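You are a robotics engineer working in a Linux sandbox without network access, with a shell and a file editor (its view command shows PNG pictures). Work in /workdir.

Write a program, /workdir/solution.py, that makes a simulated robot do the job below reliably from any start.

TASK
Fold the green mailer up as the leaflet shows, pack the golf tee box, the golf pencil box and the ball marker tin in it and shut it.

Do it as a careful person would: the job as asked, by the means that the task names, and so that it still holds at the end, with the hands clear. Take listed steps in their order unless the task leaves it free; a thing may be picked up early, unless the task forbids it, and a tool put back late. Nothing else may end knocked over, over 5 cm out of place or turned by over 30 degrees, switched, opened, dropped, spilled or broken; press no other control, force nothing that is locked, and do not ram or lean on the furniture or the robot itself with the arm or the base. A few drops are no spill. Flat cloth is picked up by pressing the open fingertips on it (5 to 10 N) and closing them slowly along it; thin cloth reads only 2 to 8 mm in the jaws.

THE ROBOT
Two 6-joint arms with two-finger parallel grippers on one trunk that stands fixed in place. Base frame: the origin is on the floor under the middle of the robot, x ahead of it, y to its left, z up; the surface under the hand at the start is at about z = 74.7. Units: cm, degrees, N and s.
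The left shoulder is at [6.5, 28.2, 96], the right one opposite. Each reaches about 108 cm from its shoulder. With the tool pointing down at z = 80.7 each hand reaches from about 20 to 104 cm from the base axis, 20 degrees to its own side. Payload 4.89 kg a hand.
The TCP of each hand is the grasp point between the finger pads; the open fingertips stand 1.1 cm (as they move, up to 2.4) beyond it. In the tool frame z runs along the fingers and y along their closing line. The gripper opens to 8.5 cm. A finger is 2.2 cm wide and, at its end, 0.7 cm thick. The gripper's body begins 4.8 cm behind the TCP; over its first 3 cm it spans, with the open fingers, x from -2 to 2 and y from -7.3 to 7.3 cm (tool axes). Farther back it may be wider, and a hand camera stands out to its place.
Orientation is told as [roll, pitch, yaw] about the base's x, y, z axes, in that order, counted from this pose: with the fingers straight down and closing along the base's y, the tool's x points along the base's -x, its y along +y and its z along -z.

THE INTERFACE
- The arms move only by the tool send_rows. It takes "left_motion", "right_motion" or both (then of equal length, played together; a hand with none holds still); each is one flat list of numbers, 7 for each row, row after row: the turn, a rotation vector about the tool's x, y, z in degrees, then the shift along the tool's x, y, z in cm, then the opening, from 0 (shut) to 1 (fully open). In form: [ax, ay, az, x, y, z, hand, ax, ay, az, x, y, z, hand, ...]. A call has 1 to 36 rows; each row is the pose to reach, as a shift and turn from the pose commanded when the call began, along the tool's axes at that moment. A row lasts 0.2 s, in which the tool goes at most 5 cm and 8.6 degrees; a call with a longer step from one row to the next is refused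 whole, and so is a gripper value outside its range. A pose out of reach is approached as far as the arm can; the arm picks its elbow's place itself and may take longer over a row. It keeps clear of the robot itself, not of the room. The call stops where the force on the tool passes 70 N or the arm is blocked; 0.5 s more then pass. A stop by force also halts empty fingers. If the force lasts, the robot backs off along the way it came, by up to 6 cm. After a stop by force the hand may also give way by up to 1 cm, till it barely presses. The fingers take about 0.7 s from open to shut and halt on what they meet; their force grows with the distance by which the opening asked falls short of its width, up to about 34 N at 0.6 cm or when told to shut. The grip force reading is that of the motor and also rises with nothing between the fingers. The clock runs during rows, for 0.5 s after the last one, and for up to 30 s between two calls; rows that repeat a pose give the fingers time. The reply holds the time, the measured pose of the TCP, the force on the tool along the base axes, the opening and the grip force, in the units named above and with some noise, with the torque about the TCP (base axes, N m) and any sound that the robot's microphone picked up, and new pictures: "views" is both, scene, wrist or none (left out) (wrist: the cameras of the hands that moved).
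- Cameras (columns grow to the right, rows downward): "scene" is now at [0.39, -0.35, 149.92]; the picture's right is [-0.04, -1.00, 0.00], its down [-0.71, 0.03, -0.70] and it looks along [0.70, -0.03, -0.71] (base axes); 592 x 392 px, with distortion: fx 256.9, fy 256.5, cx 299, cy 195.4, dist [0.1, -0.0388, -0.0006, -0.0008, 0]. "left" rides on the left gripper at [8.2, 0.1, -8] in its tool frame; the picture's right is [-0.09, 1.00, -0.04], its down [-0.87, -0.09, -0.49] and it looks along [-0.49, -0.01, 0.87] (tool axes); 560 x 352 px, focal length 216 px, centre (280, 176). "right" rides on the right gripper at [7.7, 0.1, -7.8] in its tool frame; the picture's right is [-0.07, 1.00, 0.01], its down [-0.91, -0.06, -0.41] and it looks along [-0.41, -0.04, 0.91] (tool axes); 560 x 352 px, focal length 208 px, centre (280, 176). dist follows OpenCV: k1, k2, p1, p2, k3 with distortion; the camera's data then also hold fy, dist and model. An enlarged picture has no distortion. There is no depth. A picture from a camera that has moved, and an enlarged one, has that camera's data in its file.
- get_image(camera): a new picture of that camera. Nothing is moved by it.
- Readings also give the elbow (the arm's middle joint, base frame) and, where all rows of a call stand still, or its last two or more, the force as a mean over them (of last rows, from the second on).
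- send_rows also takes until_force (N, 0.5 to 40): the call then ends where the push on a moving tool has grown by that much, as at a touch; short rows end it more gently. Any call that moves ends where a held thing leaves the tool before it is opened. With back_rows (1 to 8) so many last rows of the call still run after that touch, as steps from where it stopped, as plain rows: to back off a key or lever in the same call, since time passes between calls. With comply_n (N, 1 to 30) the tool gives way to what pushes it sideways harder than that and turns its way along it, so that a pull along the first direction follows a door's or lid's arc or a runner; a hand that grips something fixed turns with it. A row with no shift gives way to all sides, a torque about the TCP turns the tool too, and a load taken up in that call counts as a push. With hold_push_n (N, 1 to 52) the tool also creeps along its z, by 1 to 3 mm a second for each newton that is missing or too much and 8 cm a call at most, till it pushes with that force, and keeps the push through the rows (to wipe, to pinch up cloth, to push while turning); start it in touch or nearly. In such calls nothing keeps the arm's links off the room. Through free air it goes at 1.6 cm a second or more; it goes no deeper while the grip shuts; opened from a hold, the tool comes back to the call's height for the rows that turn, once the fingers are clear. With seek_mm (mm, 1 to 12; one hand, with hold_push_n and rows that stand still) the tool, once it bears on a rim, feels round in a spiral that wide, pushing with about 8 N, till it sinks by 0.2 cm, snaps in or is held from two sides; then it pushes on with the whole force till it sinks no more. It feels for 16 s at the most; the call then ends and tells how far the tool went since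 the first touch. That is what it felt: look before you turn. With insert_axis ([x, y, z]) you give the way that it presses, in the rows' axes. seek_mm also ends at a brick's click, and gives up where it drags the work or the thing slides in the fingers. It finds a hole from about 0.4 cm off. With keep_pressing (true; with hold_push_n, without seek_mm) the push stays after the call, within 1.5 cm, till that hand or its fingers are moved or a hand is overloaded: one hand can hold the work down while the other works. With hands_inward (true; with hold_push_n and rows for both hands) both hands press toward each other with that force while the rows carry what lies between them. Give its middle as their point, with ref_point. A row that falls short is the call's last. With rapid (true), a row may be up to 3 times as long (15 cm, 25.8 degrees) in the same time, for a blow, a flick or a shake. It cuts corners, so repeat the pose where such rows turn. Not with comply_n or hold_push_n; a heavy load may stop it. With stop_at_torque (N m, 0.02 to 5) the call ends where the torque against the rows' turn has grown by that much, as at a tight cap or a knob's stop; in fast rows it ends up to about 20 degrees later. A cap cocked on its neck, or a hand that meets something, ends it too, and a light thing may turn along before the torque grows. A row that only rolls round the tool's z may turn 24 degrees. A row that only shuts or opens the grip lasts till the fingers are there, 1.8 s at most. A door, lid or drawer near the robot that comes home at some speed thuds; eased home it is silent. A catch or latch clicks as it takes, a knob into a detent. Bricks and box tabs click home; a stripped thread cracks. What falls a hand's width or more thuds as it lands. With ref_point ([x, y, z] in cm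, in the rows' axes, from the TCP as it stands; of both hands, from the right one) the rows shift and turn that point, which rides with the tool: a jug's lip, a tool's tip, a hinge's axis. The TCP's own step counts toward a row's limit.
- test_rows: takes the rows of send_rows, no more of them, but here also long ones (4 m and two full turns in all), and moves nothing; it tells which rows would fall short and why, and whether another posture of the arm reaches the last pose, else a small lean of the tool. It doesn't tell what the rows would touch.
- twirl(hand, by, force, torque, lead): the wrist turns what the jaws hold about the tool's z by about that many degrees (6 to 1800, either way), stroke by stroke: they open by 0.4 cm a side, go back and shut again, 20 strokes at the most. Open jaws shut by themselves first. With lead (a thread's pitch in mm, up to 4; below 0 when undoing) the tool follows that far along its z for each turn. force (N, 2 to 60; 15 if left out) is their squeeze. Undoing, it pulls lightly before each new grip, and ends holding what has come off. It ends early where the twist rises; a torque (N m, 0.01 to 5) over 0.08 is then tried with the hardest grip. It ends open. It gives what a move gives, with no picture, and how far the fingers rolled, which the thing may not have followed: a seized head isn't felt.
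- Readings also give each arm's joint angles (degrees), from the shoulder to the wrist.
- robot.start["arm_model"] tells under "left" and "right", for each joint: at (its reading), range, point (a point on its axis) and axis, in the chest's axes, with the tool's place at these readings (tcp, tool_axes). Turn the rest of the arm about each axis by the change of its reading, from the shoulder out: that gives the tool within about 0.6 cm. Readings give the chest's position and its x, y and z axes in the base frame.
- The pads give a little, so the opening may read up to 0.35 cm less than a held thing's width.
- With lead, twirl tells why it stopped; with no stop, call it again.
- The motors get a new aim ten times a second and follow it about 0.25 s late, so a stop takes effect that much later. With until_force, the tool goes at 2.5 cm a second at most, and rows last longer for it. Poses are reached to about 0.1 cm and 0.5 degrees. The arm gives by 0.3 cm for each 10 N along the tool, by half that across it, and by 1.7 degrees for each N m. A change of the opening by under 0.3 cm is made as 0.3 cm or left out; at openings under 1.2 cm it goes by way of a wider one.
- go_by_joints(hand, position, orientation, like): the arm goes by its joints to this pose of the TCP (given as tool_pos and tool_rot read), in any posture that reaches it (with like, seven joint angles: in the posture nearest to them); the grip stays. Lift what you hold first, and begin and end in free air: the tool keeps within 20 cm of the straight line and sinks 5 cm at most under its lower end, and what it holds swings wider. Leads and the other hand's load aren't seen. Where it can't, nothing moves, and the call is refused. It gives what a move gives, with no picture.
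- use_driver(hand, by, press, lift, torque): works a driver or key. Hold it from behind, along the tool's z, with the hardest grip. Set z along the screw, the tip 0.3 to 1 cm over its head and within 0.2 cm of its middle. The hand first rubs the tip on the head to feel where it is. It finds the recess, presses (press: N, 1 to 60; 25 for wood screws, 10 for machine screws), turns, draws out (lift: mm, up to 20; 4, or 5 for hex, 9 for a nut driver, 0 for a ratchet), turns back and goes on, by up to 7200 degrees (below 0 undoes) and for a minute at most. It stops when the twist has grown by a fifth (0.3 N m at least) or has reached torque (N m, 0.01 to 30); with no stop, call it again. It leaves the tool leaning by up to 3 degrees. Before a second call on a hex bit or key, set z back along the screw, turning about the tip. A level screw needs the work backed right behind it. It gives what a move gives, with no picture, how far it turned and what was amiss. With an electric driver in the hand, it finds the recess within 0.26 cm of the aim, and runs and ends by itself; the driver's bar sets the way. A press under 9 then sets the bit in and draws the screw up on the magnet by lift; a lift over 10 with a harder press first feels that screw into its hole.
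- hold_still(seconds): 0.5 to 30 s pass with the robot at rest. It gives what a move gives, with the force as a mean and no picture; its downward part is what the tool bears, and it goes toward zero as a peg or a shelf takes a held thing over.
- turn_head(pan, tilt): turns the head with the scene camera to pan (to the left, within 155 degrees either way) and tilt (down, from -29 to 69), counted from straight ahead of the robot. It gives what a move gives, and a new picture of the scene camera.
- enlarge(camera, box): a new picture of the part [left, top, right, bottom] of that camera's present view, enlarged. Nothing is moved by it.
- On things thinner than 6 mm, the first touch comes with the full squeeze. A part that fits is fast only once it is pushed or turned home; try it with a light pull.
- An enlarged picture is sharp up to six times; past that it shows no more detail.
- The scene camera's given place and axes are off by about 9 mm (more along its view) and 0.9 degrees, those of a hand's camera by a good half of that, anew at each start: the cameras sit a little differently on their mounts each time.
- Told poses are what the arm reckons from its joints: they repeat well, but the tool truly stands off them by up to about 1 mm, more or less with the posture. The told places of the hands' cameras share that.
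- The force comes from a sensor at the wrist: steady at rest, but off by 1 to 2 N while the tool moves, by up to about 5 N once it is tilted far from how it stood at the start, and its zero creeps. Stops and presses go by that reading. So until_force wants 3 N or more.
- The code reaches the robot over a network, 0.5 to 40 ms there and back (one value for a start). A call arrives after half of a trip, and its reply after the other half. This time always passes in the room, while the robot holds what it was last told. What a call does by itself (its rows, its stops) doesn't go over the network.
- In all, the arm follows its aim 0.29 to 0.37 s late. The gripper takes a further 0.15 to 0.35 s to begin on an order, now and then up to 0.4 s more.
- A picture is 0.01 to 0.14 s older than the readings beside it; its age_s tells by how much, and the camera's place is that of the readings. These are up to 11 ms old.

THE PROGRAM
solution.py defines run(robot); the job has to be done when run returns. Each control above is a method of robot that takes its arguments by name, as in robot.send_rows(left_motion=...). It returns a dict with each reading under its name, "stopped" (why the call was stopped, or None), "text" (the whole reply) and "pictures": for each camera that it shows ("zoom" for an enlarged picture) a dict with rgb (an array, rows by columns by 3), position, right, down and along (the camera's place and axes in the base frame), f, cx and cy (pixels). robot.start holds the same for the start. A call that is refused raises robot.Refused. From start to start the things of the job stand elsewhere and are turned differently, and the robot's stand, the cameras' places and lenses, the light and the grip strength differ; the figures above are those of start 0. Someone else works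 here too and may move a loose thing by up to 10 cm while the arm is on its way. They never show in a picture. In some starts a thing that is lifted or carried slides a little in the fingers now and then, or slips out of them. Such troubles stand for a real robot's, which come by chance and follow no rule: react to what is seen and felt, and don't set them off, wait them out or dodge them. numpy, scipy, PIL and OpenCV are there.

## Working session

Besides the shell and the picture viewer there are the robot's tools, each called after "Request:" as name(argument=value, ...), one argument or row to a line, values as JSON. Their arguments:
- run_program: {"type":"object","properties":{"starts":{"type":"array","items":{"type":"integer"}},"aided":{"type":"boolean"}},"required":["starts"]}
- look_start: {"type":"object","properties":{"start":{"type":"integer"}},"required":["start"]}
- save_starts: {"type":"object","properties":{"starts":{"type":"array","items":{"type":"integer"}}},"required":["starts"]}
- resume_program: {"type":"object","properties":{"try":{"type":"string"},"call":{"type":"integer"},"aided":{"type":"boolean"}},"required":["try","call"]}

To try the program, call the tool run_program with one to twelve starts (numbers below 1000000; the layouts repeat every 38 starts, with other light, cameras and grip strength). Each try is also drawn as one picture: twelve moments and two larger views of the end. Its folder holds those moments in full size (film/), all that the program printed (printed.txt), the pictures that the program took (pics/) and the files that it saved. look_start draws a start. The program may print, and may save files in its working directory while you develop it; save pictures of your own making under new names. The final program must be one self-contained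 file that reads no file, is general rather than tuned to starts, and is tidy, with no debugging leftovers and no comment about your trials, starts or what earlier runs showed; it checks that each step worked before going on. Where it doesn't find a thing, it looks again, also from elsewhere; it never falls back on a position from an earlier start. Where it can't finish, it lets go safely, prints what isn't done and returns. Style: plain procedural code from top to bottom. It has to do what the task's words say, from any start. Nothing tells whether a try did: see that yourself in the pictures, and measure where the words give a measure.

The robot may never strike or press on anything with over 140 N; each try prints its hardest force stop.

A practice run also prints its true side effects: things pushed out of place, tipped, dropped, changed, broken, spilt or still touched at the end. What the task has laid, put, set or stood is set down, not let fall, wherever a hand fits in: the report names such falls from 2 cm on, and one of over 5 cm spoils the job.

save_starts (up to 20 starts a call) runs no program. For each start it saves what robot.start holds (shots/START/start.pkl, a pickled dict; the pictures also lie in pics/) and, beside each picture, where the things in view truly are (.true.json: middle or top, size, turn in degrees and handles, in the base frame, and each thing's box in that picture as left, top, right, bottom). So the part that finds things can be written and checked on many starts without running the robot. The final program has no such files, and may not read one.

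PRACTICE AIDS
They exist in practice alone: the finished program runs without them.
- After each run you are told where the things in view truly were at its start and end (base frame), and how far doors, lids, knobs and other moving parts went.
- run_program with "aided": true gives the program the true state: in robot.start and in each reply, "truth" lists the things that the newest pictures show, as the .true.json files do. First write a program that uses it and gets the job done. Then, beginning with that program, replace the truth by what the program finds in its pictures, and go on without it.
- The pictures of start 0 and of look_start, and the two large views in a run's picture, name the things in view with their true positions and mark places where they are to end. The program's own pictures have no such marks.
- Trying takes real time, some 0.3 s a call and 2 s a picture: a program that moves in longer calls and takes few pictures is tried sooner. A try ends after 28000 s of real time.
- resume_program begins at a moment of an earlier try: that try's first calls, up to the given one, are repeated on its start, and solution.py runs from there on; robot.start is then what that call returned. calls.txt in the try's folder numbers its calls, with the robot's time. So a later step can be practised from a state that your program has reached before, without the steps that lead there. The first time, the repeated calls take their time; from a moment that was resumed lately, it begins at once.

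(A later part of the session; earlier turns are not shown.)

Request:
run_program(
  starts=[0,1,7],
  aided=true,
)

```text
start 0: the program ran to its end; ended at 787 s after 331 calls; force stops 0; side effects: none; picture: runs/032_start0/film.png
truly, at the start (base frame, cm): green mailer middle [73.6, 21.6, 74.9], turned -120.0 degrees; golf tee box middle [62.7, -15.8, 76.0], turned 47.0 degrees; green mailer inside top [73.9, 21.4, 75.0], turned -120.0 degrees; golf pencil box middle [69.5, -20.5, 76.0], turned -88.0 degrees; ball marker tin middle [78.6, -23.8, 75.9], turned 150.0 degrees; green mailer front wall middle [65.6, 26.2, 74.9], turned to 0.0 degrees (shut 90.0, open 0.0); green mailer left front ear middle [71.2, 35.7, 74.9], turned to -0.0 degrees (shut 90.0, open 0.0); green mailer right front ear middle [60.2, 16.6, 74.9], turned to -0.0 degrees (shut 90.0, open 0.0); green mailer left outer wall middle [79.8, 32.4, 74.9], turned to -0.0 degrees (shut 90.0, open 0.0); green mailer right outer wall middle [67.4, 10.7, 74.9], turned to -0.0 degrees (shut 90.0, open 0.0); green mailer left wall top middle [81.8, 35.9, 74.9], turned to 0.0 degrees (shut 90.0, open 0.0); gift tray middle [69.5, -20.5, 75.2], turned -125.0 degrees; green mailer right wall top middle [65.4, 7.3, 74.9], turned to 0.0 degrees (shut 90.0, open 0.0); green mailer left inner wall middle [83.8, 39.2, 74.9], turned to 0.0 degrees (shut 90.0, open 0.0); green mailer back wall middle [81.7, 16.9, 74.9], turned to -0.0 degrees (shut 90.0, open 0.0); green mailer left back ear middle [87.0, 26.5, 74.9], turned to 0.0 degrees (shut 90.0, open 0.0)
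truly, at the end (base frame, cm): green mailer middle [69.2, 20.4, 74.9], turned -87.0 degrees; golf tee box middle [69.3, 25.7, 75.9], turned 2.0 degrees; green mailer inside top [69.6, 20.4, 75.0], turned -87.0 degrees; green mailer right wall top middle [69.7, 11.9, 82.2], turned to 83.0 degrees (shut 90.0, open 0.0); green mailer left wall top middle [68.8, 28.9, 82.2], turned to 89.9 degrees (shut 90.0, open 0.0); green mailer right lid wing middle [69.8, 12.7, 79.2], turned to 90.0 degrees (shut 90.0, open 0.0); green mailer right outer wall middle [69.7, 11.6, 78.6], turned to 89.7 degrees (shut 90.0, open 0.0); green mailer left lid wing middle [69.0, 28.2, 79.3], turned to 89.2 degrees (shut 90.0, open 0.0); green mailer left outer wall middle [68.8, 29.3, 78.6], turned to 89.6 degrees (shut 90.0, open 0.0); green mailer right inner wall middle [69.7, 12.3, 78.7], turned to 96.4 degrees (shut 90.0, open 0.0); green mailer left inner wall middle [68.8, 28.6, 78.6], turned to 89.6 degrees (shut 90.0, open 0.0); green mailer right front ear middle [66.5, 11.8, 78.4], turned to 89.5 degrees (shut 90.0, open 0.0); green mailer left back ear middle [71.8, 29.1, 78.4], turned to 89.5 degrees (shut 90.0, open 0.0); green mailer left front ear middle [65.6, 28.8, 78.4], turned to 89.5 degrees (shut 90.0, open 0.0); green mailer lid middle [69.3, 20.4, 82.0], turned to 91.4 degrees (shut 90.0, open 0.0); green mailer back wall middle [74.8, 20.7, 78.6], turned to 91.0 degrees (shut 90.0, open 0.0)
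truly, parts that move: green mailer front wall turns from 90 (shut) to 0 (open) degrees: 0 at the start, 0 to 141.6 on the way, 89.3 at the end; green mailer left front ear turns from 90 (shut) to 0 (open) degrees: -0 at the start, -13.5 to 148.2 on the way, 89.5 at the end; green mailer right front ear turns from 90 (shut) to 0 (open) degrees: -0 at the start, -13.5 to 149.6 on the way, 89.5 at the end; green mailer left outer wall turns from 90 (shut) to 0 (open) degrees: -0 at the start, -0.5 to 90.3 on the way, 89.6 at the end; green mailer right outer wall turns from 90 (shut) to 0 (open) degrees: -0 at the start, -0 to 90.3 on the way, 89.7 at the end; green mailer left wall top turns from 90 (shut) to 0 (open) degrees: 0 at the start, 0 to 97.9 on the way, 89.9 at the end; green mailer right wall top turns from 90 (shut) to 0 (open) degrees: 0 at the start, 0 to 83.5 on the way, 83 at the end; green mailer left inner wall turns from 90 (shut) to 0 (open) degrees: 0 at the start, -0.1 to 109.7 on the way, 89.6 at the end

start 1: the program ran to its end; ended at 670 s after 319 calls; force stops 0; side effects: gift tees broken; golf tee box was let fall 4 cm into its place; picture: runs/032_start1/film.png
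truly, at the start (base frame, cm): green mailer middle [36.1, 13.9, 76.1], turned -72.0 degrees; golf tee box middle [41.9, -16.2, 77.4], turned 19.0 degrees; green mailer inside top [36.5, 14.0, 76.3], turned -72.0 degrees; golf pencil box middle [43.0, -23.9, 77.1], turned 21.0 degrees; ball marker tin middle [44.3, -32.2, 77.2], turned 31.0 degrees; green mailer tuck flap middle [62.0, 22.1, 76.1], turned to -0.0 degrees (shut 90.0, open 0.0); green mailer lid middle [53.7, 19.5, 76.1], turned to -0.0 degrees (shut 90.0, open 0.0); green mailer right lid wing middle [56.8, 9.5, 76.1], turned to 0.0 degrees (shut 90.0, open 0.0); green mailer left lid wing middle [50.5, 29.4, 76.1], turned to 0.0 degrees (shut 90.0, open 0.0); green mailer back wall middle [45.0, 16.7, 76.1], turned to -0.0 degrees (shut 90.0, open 0.0); green mailer right back ear middle [48.1, 6.2, 76.1], turned to -0.0 degrees (shut 90.0, open 0.0); green mailer left back ear middle [41.5, 27.2, 76.1], turned to 0.0 degrees (shut 90.0, open 0.0); mailer leaflet middle [87.5, 16.7, 89.3], turned -96.0 degrees; gift tray middle [43.3, -25.3, 76.5], turned 177.0 degrees; green mailer right outer wall middle [39.8, 2.0, 76.1], turned to -0.0 degrees (shut 90.0, open 0.0); green mailer left outer wall middle [32.3, 25.8, 76.1], turned to -0.0 degrees (shut 90.0, open 0.0)
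truly, at the end (base frame, cm): green mailer middle [48.3, 19.1, 76.1], turned -90.0 degrees; golf tee box middle [41.8, -16.2, 77.4], turned 15.0 degrees; green mailer inside top [48.7, 19.1, 76.3], turned -90.0 degrees; golf pencil box middle [43.0, -23.9, 77.1], turned 21.0 degrees; ball marker tin middle [50.2, 14.5, 77.1], turned 120.0 degrees; green mailer right lid wing middle [54.2, 8.6, 88.9], turned to 0.5 degrees (shut 90.0, open 0.0); green mailer left lid wing middle [54.2, 29.5, 88.9], turned to 0.1 degrees (shut 90.0, open 0.0); green mailer tuck flap middle [54.6, 19.1, 97.7], turned to -0.4 degrees (shut 90.0, open 0.0); green mailer right wall top middle [48.3, 10.5, 83.5], turned to 88.3 degrees (shut 90.0, open 0.0); green mailer left wall top middle [48.3, 27.6, 83.4], turned to 92.0 degrees (shut 90.0, open 0.0); green mailer lid middle [54.2, 19.1, 88.9], turned to -1.4 degrees (shut 90.0, open 0.0); green mailer right outer wall middle [48.3, 10.2, 79.8], turned to 89.6 degrees (shut 90.0, open 0.0); green mailer left outer wall middle [48.3, 27.9, 79.8], turned to 89.6 degrees (shut 90.0, open 0.0); green mailer right inner wall middle [48.3, 10.9, 79.9], turned to 91.1 degrees (shut 90.0, open 0.0); green mailer right front ear middle [45.2, 10.5, 79.7], turned to 89.5 degrees (shut 90.0, open 0.0); green mailer left inner wall middle [48.3, 27.2, 79.8], turned to 87.5 degrees (shut 90.0, open 0.0)
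truly, parts that move: green mailer tuck flap turns from 90 (shut) to 0 (open) degrees: -0 at the start, -11.1 to 0.8 on the way, -0.4 at the end; green mailer lid turns from 90 (shut) to 0 (open) degrees: -0 at the start, -3.4 to 10.3 on the way, -1.4 at the end; green mailer right lid wing turns from 90 (shut) to 0 (open) degrees: 0 at the start, 0 to 1.3 on the way, 0.5 at the end; green mailer left lid wing turns from 90 (shut) to 0 (open) degrees: 0 at the start, 0 to 0.1 on the way, 0.1 at the end; green mailer back wall turns from 90 (shut) to 0 (open) degrees: -0 at the start, -0.4 to 150.5 on the way, 89.3 at the end; green mailer right back ear turns from 90 (shut) to 0 (open) degrees: -0 at the start, -38 to 141.9 on the way, 89.5 at the end; green mailer left back ear turns from 90 (shut) to 0 (open) degrees: 0 at the start, -38 to 143.4 on the way, 89.5 at the end; green mailer right outer wall turns from 90 (shut) to 0 (open) degrees: -0 at the start, -0 to 90.3 on the way, 89.6 at the end

start 7: the program ran to its end; ended at 823 s after 352 calls; force stops 0; side effects: gift tees broken; gift tray was pushed out of place; picture: runs/032_start7/film.png
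truly, at the start (base frame, cm): green mailer middle [77.6, 24.3, 75.6], turned -129.0 degrees; golf tee box middle [72.1, -11.7, 76.8], turned 165.0 degrees; green mailer inside top [77.9, 24.1, 75.7], turned -129.0 degrees; golf pencil box middle [69.7, -18.7, 76.7], turned -174.0 degrees; ball marker tin middle [69.8, -25.0, 76.7], turned -151.0 degrees; green mailer right front ear middle [63.6, 21.4, 75.6], turned to -0.0 degrees (shut 90.0, open 0.0); green mailer right inner wall middle [64.9, 8.4, 75.6], turned to 0.0 degrees (shut 90.0, open 0.0); green mailer right wall top middle [67.3, 11.4, 75.6], turned to 0.0 degrees (shut 90.0, open 0.0); green mailer right outer wall middle [69.8, 14.5, 75.6], turned to -0.0 degrees (shut 90.0, open 0.0); green mailer front wall middle [70.4, 30.1, 75.6], turned to 0.0 degrees (shut 90.0, open 0.0); gift tray middle [71.4, -19.1, 76.0], turned -178.0 degrees; green mailer right back ear middle [77.9, 10.0, 75.6], turned to 0.0 degrees (shut 90.0, open 0.0); green mailer left front ear middle [77.3, 38.7, 75.6], turned to -0.0 degrees (shut 90.0, open 0.0); green mailer back wall middle [84.9, 18.5, 75.6], turned to -0.0 degrees (shut 90.0, open 0.0); green mailer left outer wall middle [85.4, 34.1, 75.6], turned to -0.0 degrees (shut 90.0, open 0.0); green mailer right lid wing middle [85.5, 4.7, 75.6], turned to 0.0 degrees (shut 90.0, open 0.0)
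truly, at the end (base frame, cm): green mailer middle [76.9, 19.9, 75.6], turned -79.0 degrees; golf tee box middle [77.2, 24.2, 76.6], turned -166.0 degrees; green mailer inside top [77.3, 20.0, 75.7], turned -79.0 degrees; green mailer left wall top middle [75.3, 28.3, 82.9], turned to 93.4 degrees (shut 90.0, open 0.0); green mailer right wall top middle [78.5, 11.6, 82.9], turned to 87.6 degrees (shut 90.0, open 0.0); green mailer left lid wing middle [75.7, 27.5, 80.0], turned to 90.6 degrees (shut 90.0, open 0.0); green mailer left outer wall middle [75.2, 28.6, 79.3], turned to 89.6 degrees (shut 90.0, open 0.0); green mailer right lid wing middle [78.5, 12.4, 80.0], turned to 89.2 degrees (shut 90.0, open 0.0); green mailer right outer wall middle [78.5, 11.2, 79.3], turned to 89.6 degrees (shut 90.0, open 0.0); green mailer left inner wall middle [75.4, 27.9, 79.3], turned to 86.1 degrees (shut 90.0, open 0.0); green mailer right inner wall middle [78.4, 11.9, 79.3], turned to 91.8 degrees (shut 90.0, open 0.0); green mailer left front ear middle [72.2, 27.7, 79.1], turned to 89.5 degrees (shut 90.0, open 0.0); green mailer left back ear middle [78.3, 28.9, 79.1], turned to 89.5 degrees (shut 90.0, open 0.0); green mailer right front ear middle [75.4, 11.0, 79.1], turned to 89.5 degrees (shut 90.0, open 0.0); green mailer right back ear middle [81.5, 12.1, 79.1], turned to 89.5 degrees (shut 90.0, open 0.0); green mailer lid middle [76.9, 19.9, 82.7], turned to 91.4 degrees (shut 90.0, open 0.0)
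truly, parts that move: green mailer right front ear turns from 90 (shut) to 0 (open) degrees: -0 at the start, -7.8 to 151.2 on the way, 89.5 at the end; green mailer right inner wall turns from 90 (shut) to 0 (open) degrees: 0 at the start, 0 to 111.1 on the way, 91.8 at the end; green mailer right wall top turns from 90 (shut) to 0 (open) degrees: 0 at the start, -0.3 to 88.4 on the way, 87.6 at the end; green mailer right outer wall turns from 90 (shut) to 0 (open) degrees: -0 at the start, -0 to 90.3 on the way, 89.6 at the end; green mailer front wall turns from 90 (shut) to 0 (open) degrees: 0 at the start, 0 to 138.9 on the way, 89.3 at the end; green mailer right back ear turns from 90 (shut) to 0 (open) degrees: 0 at the start, -38.8 to 142.2 on the way, 89.5 at the end; green mailer left front ear turns from 90 (shut) to 0 (open) degrees: -0 at the start, -7.8 to 146.3 on the way, 89.5 at the end; green mailer back wall turns from 90 (shut) to 0 (open) degrees: -0 at the start, -0.4 to 150.7 on the way, 91 at the end
```

```bash
cd /workdir && for s in 0 1 7; do echo "#### $s"; sed -n '/== pack ball marker tin 0/,/== fold the left wing/p' runs/032_start$s/log.txt | cut -c1-190; done
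```

```text
#### 0
== pack ball marker tin 0 #172
scene #173 0.78 at [44.09 7.73] 87 LW 5.7,5.7 err [ 0.33 -0.05 -0.12] 0 true [4.7, 4.7] age 0
scene #174 0.90 at [35.5 -7.58] 134 LW 8.5,4.3 err [ 0.2 -0.27 -0.02] 0 true [8.5, 4.6] age 0
scene #175 0.90 at [40.51 -0.98] 0 LW 9.4,3.4 err [ 0.2 -0.29 0.08] -1 true [9.6, 3.5] age 0
close #178 0.36 at [44.44 7.64] 87 LW 5.4,5.4 err [-0.02 0.04 -0.12] 0 true [4.7, 4.7] age 0
pack the ball marker tin: the ball marker tin is no longer there
look #185 t462 at 68.9,20.2,-87.4 ag 0.92 err 0.01,-0.22,0.4 z0.08 LWT=84/90 LIW=95/90 RWT=84/83 RIW=95/96
== pack ball marker tin 1 #185
scene #186 0.78 at [44.02 7.8 ] 87 LW 5.7,5.7 err [ 0.39 -0.13 -0.12] 0 true [4.7, 4.7] age 0
scene #187 0.89 at [35.5 -7.58] 134 LW 8.5,4.3 err [ 0.2 -0.27 -0.02] 0 true [8.5, 4.6] age 0
scene #188 0.90 at [40.51 -0.98] 0 LW 9.4,3.4 err [ 0.2 -0.29 0.08] -1 true [9.6, 3.5] age 0
close #191 0.77 at [44.37 7.73] 87 LW 5.0,5.0 err [ 0.04 -0.06 -0.12] 0 true [4.7, 4.7] age 0
close #194 0.83 at [44.41 7.77] 87 LW 5.5,5.5 err [ 0. -0.1 -0.12] 0 true [4.7, 4.7] age 0
gripped -1.24 #197 L0.00 F2,2,1 R4.63 F0,1,-1 M0.0,-0.2,0 t0
held #201 0.75 at [1.22 2.37] 87 LW 5.8,5.8 err [-0.01 -0.44 0.14] 0 true [4.7, 4.7] age 0
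down 0.84/0.76 u 1.10 v 1.63 #203 L0.00 F2,2,2 R4.63 F-0,1,0 M0.0,-0.2,0 t0 RWT=83 RIW=96
pushed #205 L0.00 F1,2,1 R3.40 F-0,1,-2 M0.1,-0.2,-1 t0 RWT=83 RIW=96
inside #210 0.88 at [5.1 1.9] 87 LW 5.2,5.2 err [-0.19 -0.14 0.08] 0 true [4.7, 4.7] age 0
look #215 t510 at 68.9,20.1,-87.4 ag 0.92 err -0.02,-0.24,-0.6 z0.08 LWT=84/90 RWT=84/83 RIW=95/96
== pack golf tee box 0 #215
scene #216 0.89 at [35.37 -7.57] 134 LW 8.5,4.3 err [ 0.2 -0.27 -0.02] 0 true [8.5, 4.6] age 0
close #219 0.91 at [35.66 -7.71] 135 LW 8.5,4.3 err [-0.09 -0.13 -0.02] -1 true [8.5, 4.6] age 0
close #222 0.86 at [35.71 -7.81] 135 LW 8.7,4.3 err [-0.13 -0.04 -0.02] -1 true [8.5, 4.6] age 0
gripped -1.25 #225 L0.00 F1,2,1 R4.33 F-0,1,-1 M-0.0,-0.2,-1 t0
held #229 0.84 at [-0.93 0.36] 90 LW 8.7,4.3 err [-0.06 -0.06 0.03] -1 true [8.5, 4.6] age 0
down 1.01/0.85 u -1.10 v 0.04 #231 L0.00 F2,2,1 R4.33 F0,1,-0 M-0.0,-0.2,0 t0 RIW=96
pushed #233 L0.00 F2,2,1 R3.40 F1,1,0 M-0.0,-0.2,-1 t0 RIW=96
inside #238 0.89 at [-5.02 0.25] 90 LW 8.7,4.3 err [ 0.01 -0.07 0.08] -1 true [8.5, 4.6] age 0
look #243 t557 at 68.9,20.2,-87.5 ag 0.88 err 0.08,-0.25,-0.5 z0.08 LWT=84/90 LIW=95/90 RWT=84/83 RIW=95/96
== pack golf pencil box 0 #243
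scene #244 0.90 at [40.48 -0.94] 0 LW 9.4,3.4 err [ 0.2 -0.31 0.08] -1 true [9.6, 3.5] age 0
close #247 0.93 at [40.72 -1.24] 0 LW 9.8,3.4 err [-0.04 -0.01 0.08] -1 true [9.6, 3.5] age 0
close #250 0.92 at [40.74 -1.25] 0 LW 9.8,3.4 err [-0.07 -0. 0.08] -1 true [9.6, 3.5] age 0
gripped -1.13 #253 L0.00 F1,2,1 R3.36 F-0,0,-1 M0.1,-0.3,-1 t0
held #257 0.90 at [0.29 0.31] 89 LW 10.2,3.4 err [-0.1 -0.37 0.25] 0 true [9.6, 3.5] age 0
down 0.75/0.77 u 0.15 v -0.91 #259 L0.00 F2,2,1 R3.36 F-0,0,0 M0.1,-0.3,-1 t0 RWT=83 RIW=96
inside #264 0.89 at [ 0.28 -0. ] 90 LW 9.8,3.4 err [-0.09 -0.15 0.18] -1 true [9.6, 3.5] age 0
look #269 t603 at 69.0,20.2,-87.5 ag 0.82 err 0.08,-0.27,-0.5 z0.08 LWT=84/90 LIW=95/90 RWT=84/83 RIW=95/96
== fold the left wing 0 #269
#### 1
== pack ball marker tin 0 #168
scene #169 0.81 at [51.6 2. ] 96 LW 5.5,5.5 err [ 0.32 0.02 -0.11] 0 true [5.0, 5.0] age 0
scene #170 0.75 at [36.16 -1.73] 114 LW 9.0,4.6 err [ 0.09 -0.27 0.09] 1 true [9.2, 4.9] age 0
scene #171 0.85 at [43.55 -0.04] 117 LW 9.0,3.2 err [ 0.25 -0.08 -0.11] 0 true [9.1, 3.3] age 0
close #174 0.89 at [52.04 2.14] 96 LW 5.2,5.2 err [-0.11 -0.13 -0.11] 0 true [5.0, 5.0] age 0
close #177 0.89 at [49.56 0.36] 96 LW 5.3,5.3 err [-0.17 -0.11 -0.11] 0 true [5.0, 5.0] age 0
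close #180 0.83 at [49.42 0.36] 96 LW 5.7,5.7 err [-0.03 -0.11 -0.11] 0 true [5.0, 5.0] age 0
gripped -1.25 #183 L0.00 F1,-1,-1 R4.96 F0,-1,-1 M0.1,-0.2,-0 t0
held #187 0.68 at [0.96 1.21] 96 LW 4.8,4.8 err [0.12 0.63 0.24] 0 true [5.0, 5.0] age 0
down 0.72/0.75 u 1.10 v 2.30 #189 L0.00 F1,-1,-1 R4.96 F-0,-0,0 M0.1,-0.2,-0 t0
pushed #191 L0.00 F1,-1,-1 R3.36 F1,0,0 M0.5,0.8,6 t1 L=-3
inside #196 0.88 at [4.82 3.31] 96 LW 5.7,5.7 err [ 0.05 -0.17 -0.01] 0 true [5.0, 5.0] age 0
look #201 t490 at 48.5,19.1,-89.7 ag 0.92 err -0.04,-0.15,-0.3 z0.09 LWT=84/92 RWT=84/88
== pack golf tee box 0 #201
scene #202 0.75 at [35.17 -6.47] 108 LW 9.0,4.6 err [ 0.06 -0.27 0.09] 1 true [9.2, 4.9] age 0
close #205 0.92 at [35.23 -6.59] 108 LW 9.2,4.6 err [-0.01 -0.15 0.09] 1 true [9.2, 4.9] age 0
close #208 0.91 at [35.19 -6.53] 108 LW 9.4,4.9 err [ 0.04 -0.21 0.09] 1 true [9.2, 4.9] age 0
>>#211 heard: crack
gripped -1.20 #211 L0.00 F1,-1,-1 R3.76 F0,-0,-1 M-0.0,-0.2,-0 t0
pack the golf tee box: the golf tee box is not in the fingers
look #219 t518 at 48.5,19.1,-89.8 ag 0.91 err -0.04,-0.15,-0.2 z0.09 LWT=84/92 LIW=95/88 RWT=84/88
== pack golf tee box 1 #219
scene #220 0.70 at [10.93 27.48] 174 LW 8.0,4.6 err [ 24.31 -34.27 0.09] -69 true [9.2, 4.9] age 0
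close #223 0.60 at [10.01 34.79] 174 LW 8.0,4.9 err [ 25.23 -41.58 0.09] -69 true [9.2, 4.9] age 0
close #226 0.66 at [ 6.42 36.87] 3 LW 8.0,4.9 err [ 28.81 -43.66 0.09] -78 true [9.2, 4.9] age 0
>>#227 right hand out of reach, approached as far as the arm can: row 8 (row 8: joint 3 at its end (1 is at the shoulder); short by 0.2 cm and 3.0 degrees)
close #229 0.70 at [12.48 36.54] 3 LW 7.8,4.3 err [ 22.75 -43.33 0.09] -78 true [9.2, 4.9] age 0
>>#230 right hand out of reach, approached as far as the arm can: row 3 (row 3: joint 3 at its end (1 is at the shoulder); short by 0.3 cm and 7.0 degrees)
>>#231 right hand out of reach, approached as far as the arm can: row 3 (row 3: joint 3 at its end (1 is at the shoulder); short by 0.4 cm and 7.0 degrees)
pack the golf tee box: the fingers did not get down beside the golf tee box
>>#233 right hand out of reach, approached as far as the arm can: row 6 (row 6: joint 3 at its end (1 is at the shoulder); short by 1.0 cm and 0.0 degrees)
look #238 t545 at 48.5,19.1,-89.8 ag 0.94 err -0.03,-0.16,-0.2 z0.09 LWT=84/92 LIW=95/88 RWT=84/88
== pack golf tee box 2 #238
scene #239 0.63 at [71.64 20.91] 54 LW 7.8,4.9 err [-36.4 -27.7 0.09] 51 true [9.2, 4.9] age 0
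close #242 0.65 at [76.24 29.88] 54 LW 7.8,4.6 err [-40.99 -36.68 0.09] 51 true [9.2, 4.9] age 0
close #245 0.67 at [76.15 31.95] 52 LW 7.8,4.9 err [-40.9 -38.75 0.09] 52 true [9.2, 4.9] age 0
close #248 0.67 at [76.08 34.04] 51 LW 7.8,4.9 err [-40.83 -40.84 0.09] 54 true [9.2, 4.9] age 0
gripped -1.28 #251 L0.00 F1,-1,-1 R0.00 F-0,-0,-1 M-0.0,-0.2,-0 t0
pack the golf tee box: the golf tee box is not in the fingers
look #259 t577 at 48.5,19.1,-89.8 ag 0.94 err -0.03,-0.15,-0.2 z0.09 LWT=84/92 LIW=95/88 RWT=84/88
== pack golf tee box 3 #259
scene #260 0.62 at [74.29 24.54] 54 LW 7.8,4.9 err [-39.05 -31.33 0.09] 51 true [9.2, 4.9] age 0
close #263 0.61 at [80.59 31.98] 54 LW 7.8,4.3 err [-45.35 -38.77 0.09] 51 true [9.2, 4.9] age 0
close #266 0.67 at [79.74 33.95] 55 LW 7.8,4.9 err [-44.5 -40.74 0.09] 50 true [9.2, 4.9] age 0
close #269 0.67 at [79.27 35.37] 54 LW 7.8,4.9 err [-44.03 -42.16 0.09] 51 true [9.2, 4.9] age 0
gripped -1.32 #272 L0.00 F1,-1,-1 R0.00 F0,-1,-0 M-0.0,-0.2,-0 t0
pack the golf tee box: the golf tee box is not in the fingers
look #280 t610 at 48.5,19.1,-89.8 ag 0.94 err -0.03,-0.16,-0.2 z0.09 LWT=84/92 LIW=95/88 RWT=84/88
== pack golf tee box 4 #280
scene #281 0.64 at [71.69 21.02] 54 LW 7.8,4.9 err [-36.45 -27.81 0.09] 51 true [9.2, 4.9] age 0
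close #284 0.65 at [76.15 29.83] 54 LW 8.0,4.6 err [-40.91 -36.62 0.09] 51 true [9.2, 4.9] age 0
close #287 0.66 at [76.27 32.18] 52 LW 7.8,4.9 err [-41.03 -38.97 0.09] 52 true [9.2, 4.9] age 0
close #290 0.66 at [76.2 34.27] 51 LW 7.8,4.9 err [-40.96 -41.06 0.09] 54 true [9.2, 4.9] age 0
gripped -1.31 #293 L0.00 F1,-1,-0 R0.00 F-0,-1,-1 M-0.0,-0.2,-0 t0
pack the golf tee box: the golf tee box is not in the fingers
look #301 t642 at 48.4,19.1,-89.8 ag 0.94 err -0.03,-0.15,-0.2 z0.09 LWT=84/92 LIW=95/88 RWT=84/88
== pack golf tee box 5 #301
scene #302 0.69 at [ 8.86 41.1 ] 96 LW 7.8,4.9 err [ 26.39 -47.89 0.09] 9 true [9.2, 4.9] age 0
>>#303 right hand out of reach, approached as far as the arm can: row 12 (row 12: joint 3 at its end (1 is at the shoulder); short by 3.8 cm and 3.0 degrees)
close #305 0.66 at [13.22 37.08] 3 LW 7.8,4.3 err [ 22.03 -43.87 0.09] -78 true [9.2, 4.9] age 0
>>#306 right hand out of reach, approached as far as the arm can: row 2 (row 2: joint 3 at its end (1 is at the shoulder); short by 0.4 cm and 3.0 degrees)
close #308 0.67 at [12.62 36.99] 3 LW 7.8,4.3 err [ 22.62 -43.78 0.09] -78 true [9.2, 4.9] age 0
>>#309 right hand out of reach, approached as far as the arm can: row 2 (row 2: joint 3 at its end (1 is at the shoulder); short by 0.4 cm and 3.0 degrees)
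>>#310 right hand out of reach, approached as far as the arm can: row 5 (row 5: joint 3 at its end (1 is at the shoulder); short by 0.4 cm and 2.0 degrees)
pack the golf tee box: the fingers did not get down beside the golf tee box
>>#312 right hand out of reach, approached as far as the arm can: row 6 (row 6: joint 3 at its end (1 is at the shoulder); short by 1.0 cm and 0.0 degrees)
look #317 t666 at 48.5,19.1,-89.8 ag 0.94 err -0.03,-0.16,-0.2 z0.09 LWT=84/92 RWT=84/88
Not finished: could not pack the golf tee box
#### 7
== pack ball marker tin 0 #185
scene #186 0.74 at [ 29.5 -24.29] 79 LW 5.8,5.8 err [ 0.35 0.09 -0.07] 0 true [5.0, 5.0] age 0
right #187 0.00 at [40.35 -8.7 ] 79 LW 4.8,4.8 err [-10.5 -15.5 -0.07] 0 true [5.0, 5.0] age 0
scene #188 0.75 at [ 29.51 -24.22] 79 LW 5.8,5.8 err [ 0.35 0.02 -0.07] 0 true [5.0, 5.0] age 0
right #189 0.00 at [ 41.29 -65.44] 79 LW 4.8,4.8 err [-11.43 41.24 -0.07] 0 true [5.0, 5.0] age 0
scene #190 0.76 at [ 29.48 -24.01] 79 LW 5.7,5.7 err [ 0.38 -0.19 -0.07] 0 true [5.0, 5.0] age 0
scene #191 0.83 at [22.26 -9.96] 29 LW 8.0,4.3 err [ 0.27 -0.08 0.03] 0 true [8.0, 4.3] age 0
scene #192 0.90 at [ 25.87 -18.93] 37 LW 8.7,3.2 err [ 0.2 -0.15 0.13] 0 true [8.8, 3.2] age 0
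close #195 0.87 at [ 29.73 -24.19] 79 LW 5.4,5.4 err [ 0.13 -0.01 -0.07] 0 true [5.0, 5.0] age 0
close #198 0.59 at [ 29.64 -24.59] 79 LW 5.8,5.8 err [ 0.21 0.39 -0.07] 0 true [5.0, 5.0] age 0
gripped -1.19 #201 L0.00 F-1,1,-2 R5.00 F0,0,-1 M-0.0,-0.2,-0 t0
held #205 0.77 at [0.82 1.43] 79 LW 4.8,4.8 err [0.22 0.56 0.34] 0 true [5.0, 5.0] age 0
down 0.74/0.81 u 1.10 v 2.30 #207 L0.00 F-1,1,-2 R5.00 F1,-0,1 M-0.0,-0.2,-0 t0
>>#209 right hand out of reach, approached as far as the arm can: row 5 (row 5: joint 3 at its end (1 is at the shoulder); short by 0.2 cm and 4.0 degrees)
pushed #209 L0.00 F-0,1,-3 R5.56 F-1,0,-1 M-0.0,-0.2,-0 t0
>>#210 right hand out of reach, approached as far as the arm can: row 2 (row 2: joint 3 at its end (1 is at the shoulder); short by 0.9 cm and 0.0 degrees)
>>#212 right hand out of reach, approached as far as the arm can: row 1 (row 1: joint 3 at its end (1 is at the shoulder); short by 1.3 cm and 3.0 degrees)
inside #214 0.86 at [1.99 2.63] 79 LW 5.5,5.5 err [ 0.04 -0.22 0.03] 0 true [5.0, 5.0] age 0
look #219 t512 at 76.7,19.7,-79.0 ag 0.93 err -0.05,-0.25,-0.0 z0.03 LWT=84/94 LIW=95/86
== pack golf tee box 0 #219
scene #220 0.83 at [22.23 -9.96] 29 LW 8.0,4.3 err [ 0.27 -0.08 0.03] 0 true [8.0, 4.3] age 0
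close #223 0.89 at [22.51 -9.88] 29 LW 8.0,4.3 err [-0.02 -0.16 0.03] 0 true [8.0, 4.3] age 0
close #226 0.89 at [22.53 -9.89] 29 LW 8.0,4.3 err [-0.04 -0.15 0.03] 0 true [8.0, 4.3] age 0
>>#229 heard: crack
gripped -1.25 #229 L0.00 F0,1,-2 R3.84 F-1,0,-1 M-0.0,-0.2,-0 t0
held #233 0.46 at [-1.11 -0.17] 89 LW 7.8,4.3 err [-0.02 0.13 0.18] 0 true [8.0, 4.3] age 0 tilt 9
down 2.72/0.85 u -1.10 v 0.57 #235 L0.00 F-1,1,-2 R3.64 F-1,-1,-0 M-0.0,-0.2,-0 t0
held #237 0.47 at [-3.26 -0.27] 89 LW 7.8,4.3 err [2.19 0.53 0.18] 0 true [8.0, 4.3] age 0 tilt 8
down 2.74/0.85 u -1.10 v 1.04 #239 L0.00 F0,1,-2 R3.64 F-0,0,-0 M-0.0,-0.2,-0 t0
held #241 0.46 at [-3.24 0.22] 91 LW 7.8,4.3 err [2.16 0.55 0.18] -1 true [8.0, 4.3] age 0 tilt 8
down 2.73/0.85 u -1.10 v 1.02 #243 L0.00 F-0,1,-2 R3.64 F-1,0,1 M-0.0,-0.2,-0 t0
pushed #245 L0.00 F-0,1,-2 R3.56 F3,0,5 M-0.0,-0.2,-0 t0
>>#248 right hand out of reach, approached as far as the arm can: row 2 (row 2: joint 3 at its end (1 is at the shoulder); short by 1.5 cm and 4.0 degrees)
inside #250 0.58 at [ 3.37 -4.84] 1 LW 8.2,4.3 err [-7.35 5.86 1.83] -83 true [8.0, 4.3] age 0 tilt 30
look #255 t581 at 76.7,19.7,-79.0 ag 0.90 err 0.02,-0.16,-0.0 z0.03 LWT=84/94 LIW=95/86
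== pack golf pencil box 0 #255
scene #256 0.91 at [ 26.08 -19.2 ] 37 LW 8.7,3.2 err [ 0.24 -0.16 0.13] 0 true [8.8, 3.2] age 0
close #259 0.94 at [ 26.42 -19.24] 37 LW 8.8,3.2 err [-0.09 -0.12 0.13] 0 true [8.8, 3.2] age 0
close #262 0.92 at [ 26.49 -19.14] 37 LW 8.8,3.2 err [-0.16 -0.22 0.13] 0 true [8.8, 3.2] age 0
gripped -1.00 #265 L0.00 F-0,1,-2 R3.00 F-1,0,-0 M0.0,-0.2,-0 t0
held #269 0.87 at [-0.37 0.29] 89 LW 9.0,3.2 err [-0.02 -0.47 0.23] 0 true [8.8, 3.2] age 0
down 2.71/0.90 u -0.28 v -0.89 #271 L0.00 F-0,1,-2 R3.00 F-0,0,0 M-0.0,-0.3,-0 t0
held #273 0.85 at [-0.37 0.06] 89 LW 9.0,3.2 err [ 0.07 -0.26 0.13] 0 true [8.8, 3.2] age 0
down 2.72/0.90 u -0.28 v -0.74 #275 L0.00 F-1,1,-2 R3.00 F-0,1,-0 M-0.0,-0.3,-0 t0
held #277 0.86 at [-0.37 0.29] 89 LW 9.0,3.2 err [-0. -0.37 0.23] 0 true [8.8, 3.2] age 0
down 2.70/0.90 u -0.28 v -0.83 #279 L0.00 F-1,0,-2 R2.96 F-1,-0,1 M-0.0,-0.3,-0 t0
>>#282 right hand out of reach, approached as far as the arm can: row 2 (row 2: joint 3 at its end (1 is at the shoulder); short by 1.3 cm and 3.0 degrees)
inside #284 0.79 at [-0.29 1.28] 91 LW 8.5,3.2 err [ 0.01 -1.89 3.13] 0 true [8.8, 3.2] age 0 tilt 21
look #289 t638 at 76.7,19.7,-79.0 ag 0.85 err -0.01,-0.27,-0.0 z0.03 LWT=84/94 LIW=95/86
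== fold the left wing 0 #289
```

View /workdir/runs/032_start0/film.png

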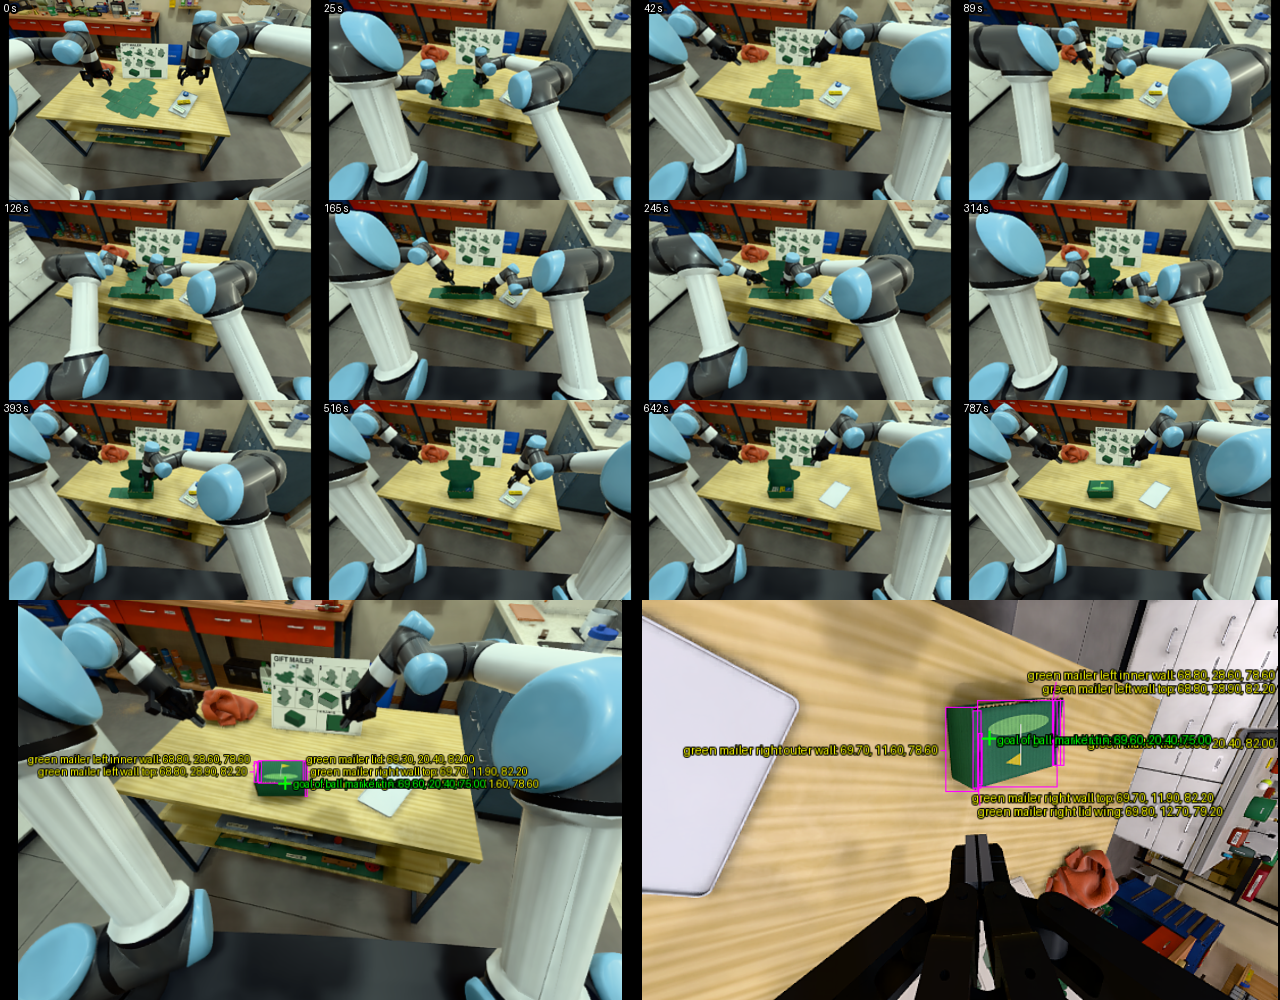

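View /workdir/runs/032_start7/film.png

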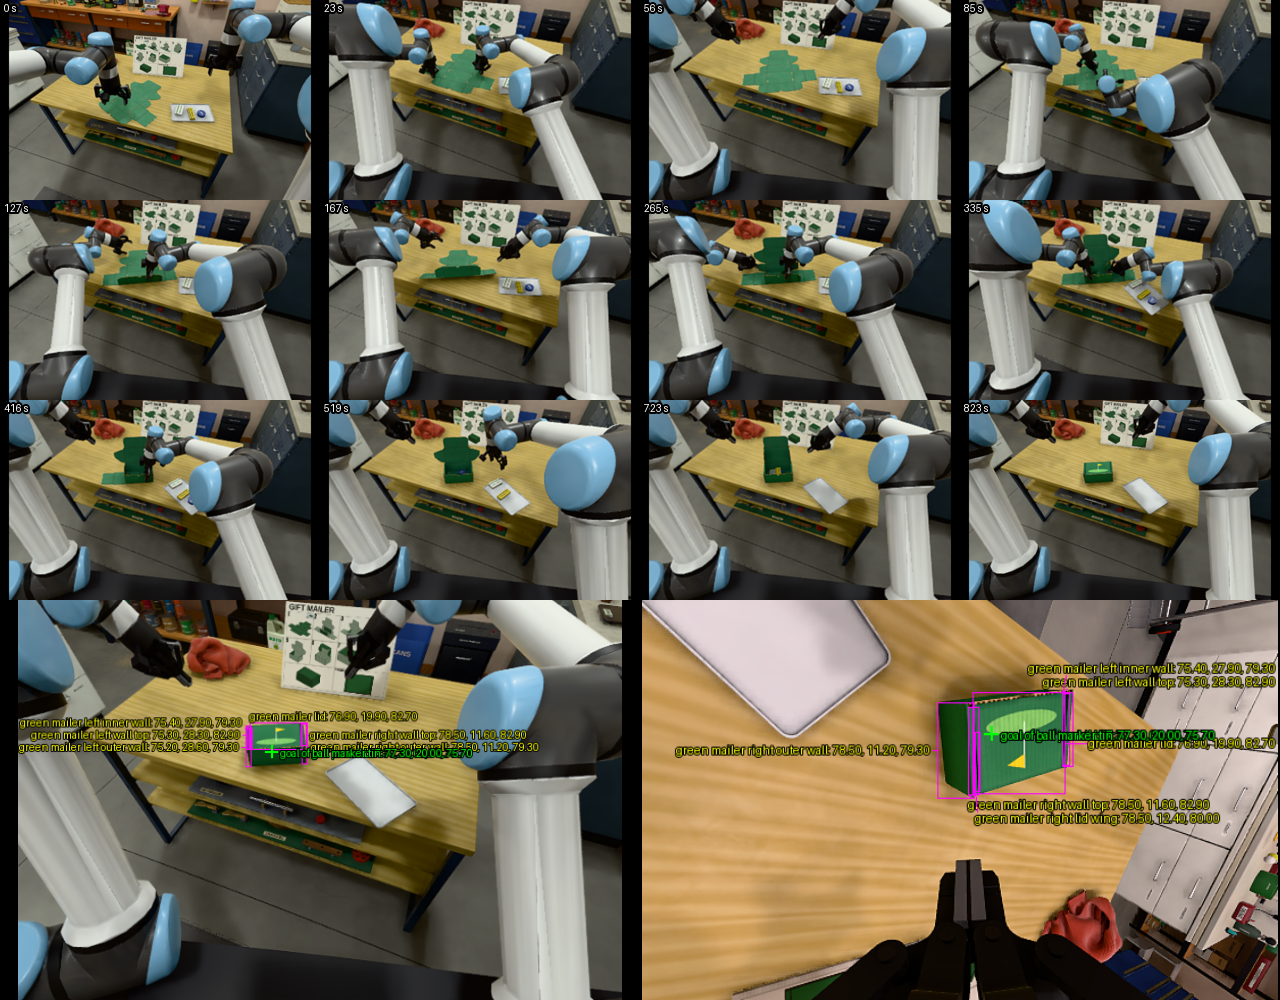

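```bash
cd /workdir && sed -n '1,/== pack ball marker tin 0/p' runs/032_start7/log.txt | cut -c1-170; sed -n '/== fold the left wing 0/,$p' runs/032_start7/log.txt | cut -c1-170
```

```text
via [[77.0, 21.0, -104.0], [76.0, 19.0, -78.0]] #2 L0.00 F0,-0,0 R0.00 F-0,1,0 M-0.9,-1.8,1 t0
hover #6 t8 at 77.7,24.2,-128.3 ag 0.91 err -0.02,-0.20,-0.7 z0.15
touch [0.17 0.13] z 75.38 [[-14.28, -6.88], [14.28, 6.88]] #9 L0.00 F-0,0,0 R0.00 F0,0,1 M-0.0,-0.2,-1 t0
caged #10 L0.00 F-2,-2,0 R0.00 F2,2,1 M-0.1,-0.1,-1 t0
slid #11 L0.00 F-4,-1,0 R0.00 F3,1,-0 M-0.1,-0.1,0 t0
hover #16 t27 at 77.4,20.7,-103.6 ag 0.94 err 0.10,-0.26,-0.4 z0.09
touch [0.11 0.06] z 75.37 [[-14.28, 6.88], [14.28, -6.88]] #19 L0.00 F0,-1,0 R0.00 F-0,0,1 M0.1,-0.3,-0 t0
caged #20 L0.00 F-3,2,-0 R0.00 F3,-2,1 M-0.0,-0.1,1 t0
slid #21 L0.00 F-3,2,-1 R0.00 F2,-1,0 M0.0,0.0,0 t0
>>#25 right hand out of reach, approached as far as the arm can: row 15 (row 15: joint 3 at its end (1 is at the shoulder); short by 0.8 cm and 1.0 degrees)
cal #33 t57 at 76.1,19.0,-78.2 ag 0.91 err -0.01,-0.07,0.2 z0.03
== raise the front wall 0 #33
press [ 0.02 -0.01 -0.12] #38 L0.00 F-0,-2,28 R0.00 F2,-0,-0 M-0.0,-0.1,0 t0
confirm [ 0.1 -0.2 -0.04] #39 L0.00 F-0,-2,28 R0.00 F2,-0,-0 M-0.0,-0.1,0 t0
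hook z -0.16 d 0.43 f 3.8 #43 L0.00 F-0,-2,28 R8.52 F-0,-4,2 M-0.0,-0.1,0 t0
over #45 L0.00 F1,3,26 R4.60 F0,-5,5 M-0.1,0.1,1 t0 RFE=-6 FW=138 LFE=-6
look #53 t111 at 76.3,19.0,-77.4 ag 0.93 err -0.09,-0.05,0.4 z0.03 FW=83/82
== raise the back wall 0 #53
pinched #56 L0.00 F-0,1,-2 R0.28 F1,-0,-1 M-0.0,-0.2,0 t0 FW=82
under #61 L2.56 F-2,2,-3 R0.28 F1,-3,2 M-0.5,-0.4,1 t6 ROW=3 FW=83 T=-6
press [0.04 0.1 0.1 ] #69 L2.40 F-2,2,-3 R0.00 F3,-3,23 M-0.8,-0.3,-1 t2 FW=77 BW=8 T=-10
72 #71 L8.52 F-1,2,-3 R0.00 F5,1,20 M-0.7,-0.1,-2 t0 FW=77 BW=67 L=10
press [ 0.04 -0.02 -0.02] #79 L8.52 F-1,0,-3 R0.00 F2,-1,23 M-0.7,-0.2,-2 t0 FW=77
130 #81 L0.00 F-1,3,-1 R0.00 F2,-1,25 M-0.7,-0.2,-2 t0 FW=77 BW=129 L=3
154 #82 L0.00 F0,11,14 R0.00 F2,-0,24 M-0.7,-0.2,-2 t0 FW=77 RBE=-14 BW=145 LBE=-13 L=11
look #91 t230 at 76.0,19.7,-79.0 ag 0.93 err -0.03,-0.05,-0.0 z0.03 FW=72 LBE=-21/-20 RBE=-22/-20
== fold the left ears 0 #91
pinched #94 L0.00 F-1,1,-2 R0.28 F-0,-1,0 M0.1,-0.1,-0 t0 FW=72 RBE=-20
ear #97 L0.00 F-2,1,-4 R0.28 F3,-1,7 M-0.0,-0.0,-0 t0 RBE=-20 LFE=146 LBE=-20
ear #101 L0.00 F-3,-0,-3 R0.32 F-0,0,6 M0.1,0.0,-0 t0 LBE=144
look #109 t289 at 76.0,19.7,-78.8 ag 0.94 err -0.04,-0.11,-0.2 z0.03 FW=83 BW=77 LBE=83/83 RBE=-22/-20
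== fold the right ears 0 #109
pinched #112 L0.28 F-0,1,-0 R0.00 F2,0,-0 M-0.0,0.1,-0 t0 FW=83 BW=79 LBE=83
ear #115 L0.28 F-3,0,5 R0.00 F4,2,-0 M-0.2,0.1,-0 t0 RFE=151 RBE=-20 BW=78 LBE=83
ear #119 L0.32 F-3,-0,6 R0.00 F5,0,-1 M-0.1,0.2,1 t0 RBE=142 LBE=83
look #127 t346 at 76.1,19.7,-79.1 ag 0.93 err 0.00,-0.03,0.1 z0.03 FW=83 BW=79 LBE=84/83 RBE=83/82
== lock the right side 0 #127
pinched #130 L0.28 F-0,-0,-1 R0.00 F2,0,-1 M0.0,0.1,0 t0 FW=83 RBE=82 BW=80 LBE=83
roll #133 L0.28 F-0,1,-2 R0.00 F3,1,0 M-0.2,-0.1,0 t16 FW=78 BW=80 LOW=6 LBE=83
up #136 L0.28 F-2,-1,8 R0.00 F3,0,-0 M0.0,0.1,0 t0 RIW=6 RWT=7 BW=80 LBE=83
over #137 L0.28 F1,1,6 R0.00 F2,-1,2 M0.0,0.2,0 t0 RIW=34 RWT=55 BW=80 LBE=83
w2.5 #139 L0.32 F0,2,5 R2.40 F-1,-1,-0 M-0.0,0.3,1 t0 RWT=73 BW=81 LBE=83
w0 #140 L0.32 F-2,1,6 R0.96 F1,-1,-8 M0.1,0.3,0 t2 RIW=111 RWT=69 BW=82 LBE=83
slide 2.0 clicks 0 #141 L0.32 F-0,3,4 R0.92 F2,-1,20 M-0.0,0.3,0 t0 RIW=111 RWT=69 BW=82 LBE=83
slide 1.0 clicks 0 #142 L0.32 F-0,4,3 R0.92 F4,-7,36 M-0.0,0.3,0 t0 RIW=111 RWT=69 BW=82 LBE=83
slide 0.0 clicks 0 #143 L0.28 F0,5,2 R0.92 F6,-12,51 M-0.0,0.3,0 t0 RIW=110 RWT=70 BW=82 LBE=83
slide -0.5 clicks 0 #144 L0.32 F-0,6,2 R0.96 F8,-14,56 M-0.0,0.3,0 t0 RIW=105 RWT=75 BW=82 LBE=83
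slide -1.0 clicks 0 #145 L0.32 F-0,5,2 R0.96 F8,-11,56 M-0.0,0.3,0 t0 RIW=102 RWT=79 BW=83 LBE=83
>>#147 heard: click, click
top clicks 2 #149 L0.28 F1,2,4 R0.00 F-1,-2,18 M0.0,0.2,0 t0 LBE=83
look #157 t407 at 76.4,19.8,-79.0 ag 0.94 err 0.12,-0.24,0.0 z0.03 LBE=85/83
== lock the left side 0 #157
pinched #160 L0.00 F-0,1,-3 R0.28 F1,-0,-0 M0.2,-0.0,0 t1 LBE=83
roll #163 L0.00 F-1,0,-4 R0.28 F1,-0,-1 M0.6,-0.0,0 t11
up #166 L0.00 F-1,1,-3 R0.28 F1,-0,6 M0.2,0.1,0 t0 LOW=84 LWT=7 LIW=6
over #167 L0.00 F-0,1,0 R0.28 F1,-1,6 M0.2,0.1,0 t0 LWT=74 LIW=11
w2.5 #169 L2.52 F2,-3,3 R0.28 F-1,2,5 M0.1,0.1,0 t0 LWT=98 LIW=64
w0 #170 L0.92 F1,-2,-5 R0.28 F-1,1,6 M-0.0,0.2,0 t1 LWT=71 LIW=109
slide 2.0 clicks 0 #171 L0.92 F-0,-9,29 R0.28 F-3,4,3 M0.1,0.2,0 t0 LWT=71 LIW=109
slide 1.0 clicks 0 #172 L0.96 F-2,-14,47 R0.28 F-3,5,2 M0.1,0.2,0 t0 LWT=76 LIW=104
>>#173 heard: click, click
slide 0.0 clicks 2 #173 L0.96 F-3,-14,57 R0.28 F-3,5,2 M0.1,0.2,0 t0
top clicks 2 #177 L0.00 F-1,-5,24 R0.28 F1,2,5 M0.1,0.1,0 t0
look #185 t466 at 76.6,19.7,-79.0 ag 0.93 err -0.02,-0.25,-0.0 z0.03 LWT=84/94 LIW=95/86
== pack ball marker tin 0 #185
== fold the left wing 0 #289
pinched #292 L0.00 F0,1,-2 R0.28 F-0,0,0 M0.0,-0.2,-0 t0
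wing #295 L0.00 F-2,-1,-4 R0.32 F1,-1,7 M0.1,0.0,-0 t0 LW=152
look #303 t679 at 76.9,19.7,-79.2 ag 0.85 err -0.01,-0.15,0.2 z0.03 LWT=84/93 LIW=95/86
== fold the right wing 0 #303
pinched #306 L0.28 F1,-0,0 R0.00 F1,0,-0 M0.0,-0.1,0 t0
wing #309 L0.32 F-4,-0,9 R0.00 F4,-1,-1 M-0.3,0.2,0 t0 RW=148
look #317 t720 at 77.0,19.9,-79.2 ag 0.83 err 0.04,-0.13,0.2 z0.03 LWT=84/93 LIW=95/86
== fold the tuck 0 #317
press [-0.01 -0.07 -0.13] #322 L0.00 F-0,1,-3 R0.00 F1,-1,19 M0.0,-0.1,0 t0
tuck #325 L0.28 F-4,-7,4 R0.00 F3,1,20 M0.0,-0.1,0 t0 L=-5 T=94
look #333 t769 at 77.1,19.9,-79.3 ag 0.79 err 0.00,-0.17,0.3 z0.03 T=45/47 LWT=84/93 LIW=95/86
== shut the lid 0 #333
press [-0.04 -0.03 -0.13] #338 L0.00 F-0,1,-2 R0.00 F3,-2,20 M0.0,-0.2,0 t0 T=47
tucked #341 L7.84 F-1,2,7 R0.00 F3,-2,20 M0.0,-0.2,0 t0 L=59 T=113
shut #344 L8.52 F0,1,3 R0.00 F4,-2,20 M0.0,-0.2,0 t0 L=91 T=88
look #352 t822 at 77.0,19.9,-79.3 ag 0.84 err 0.02,-0.06,0.3 z0.03 L=106 LWT=84/93 LIW=95/86
```

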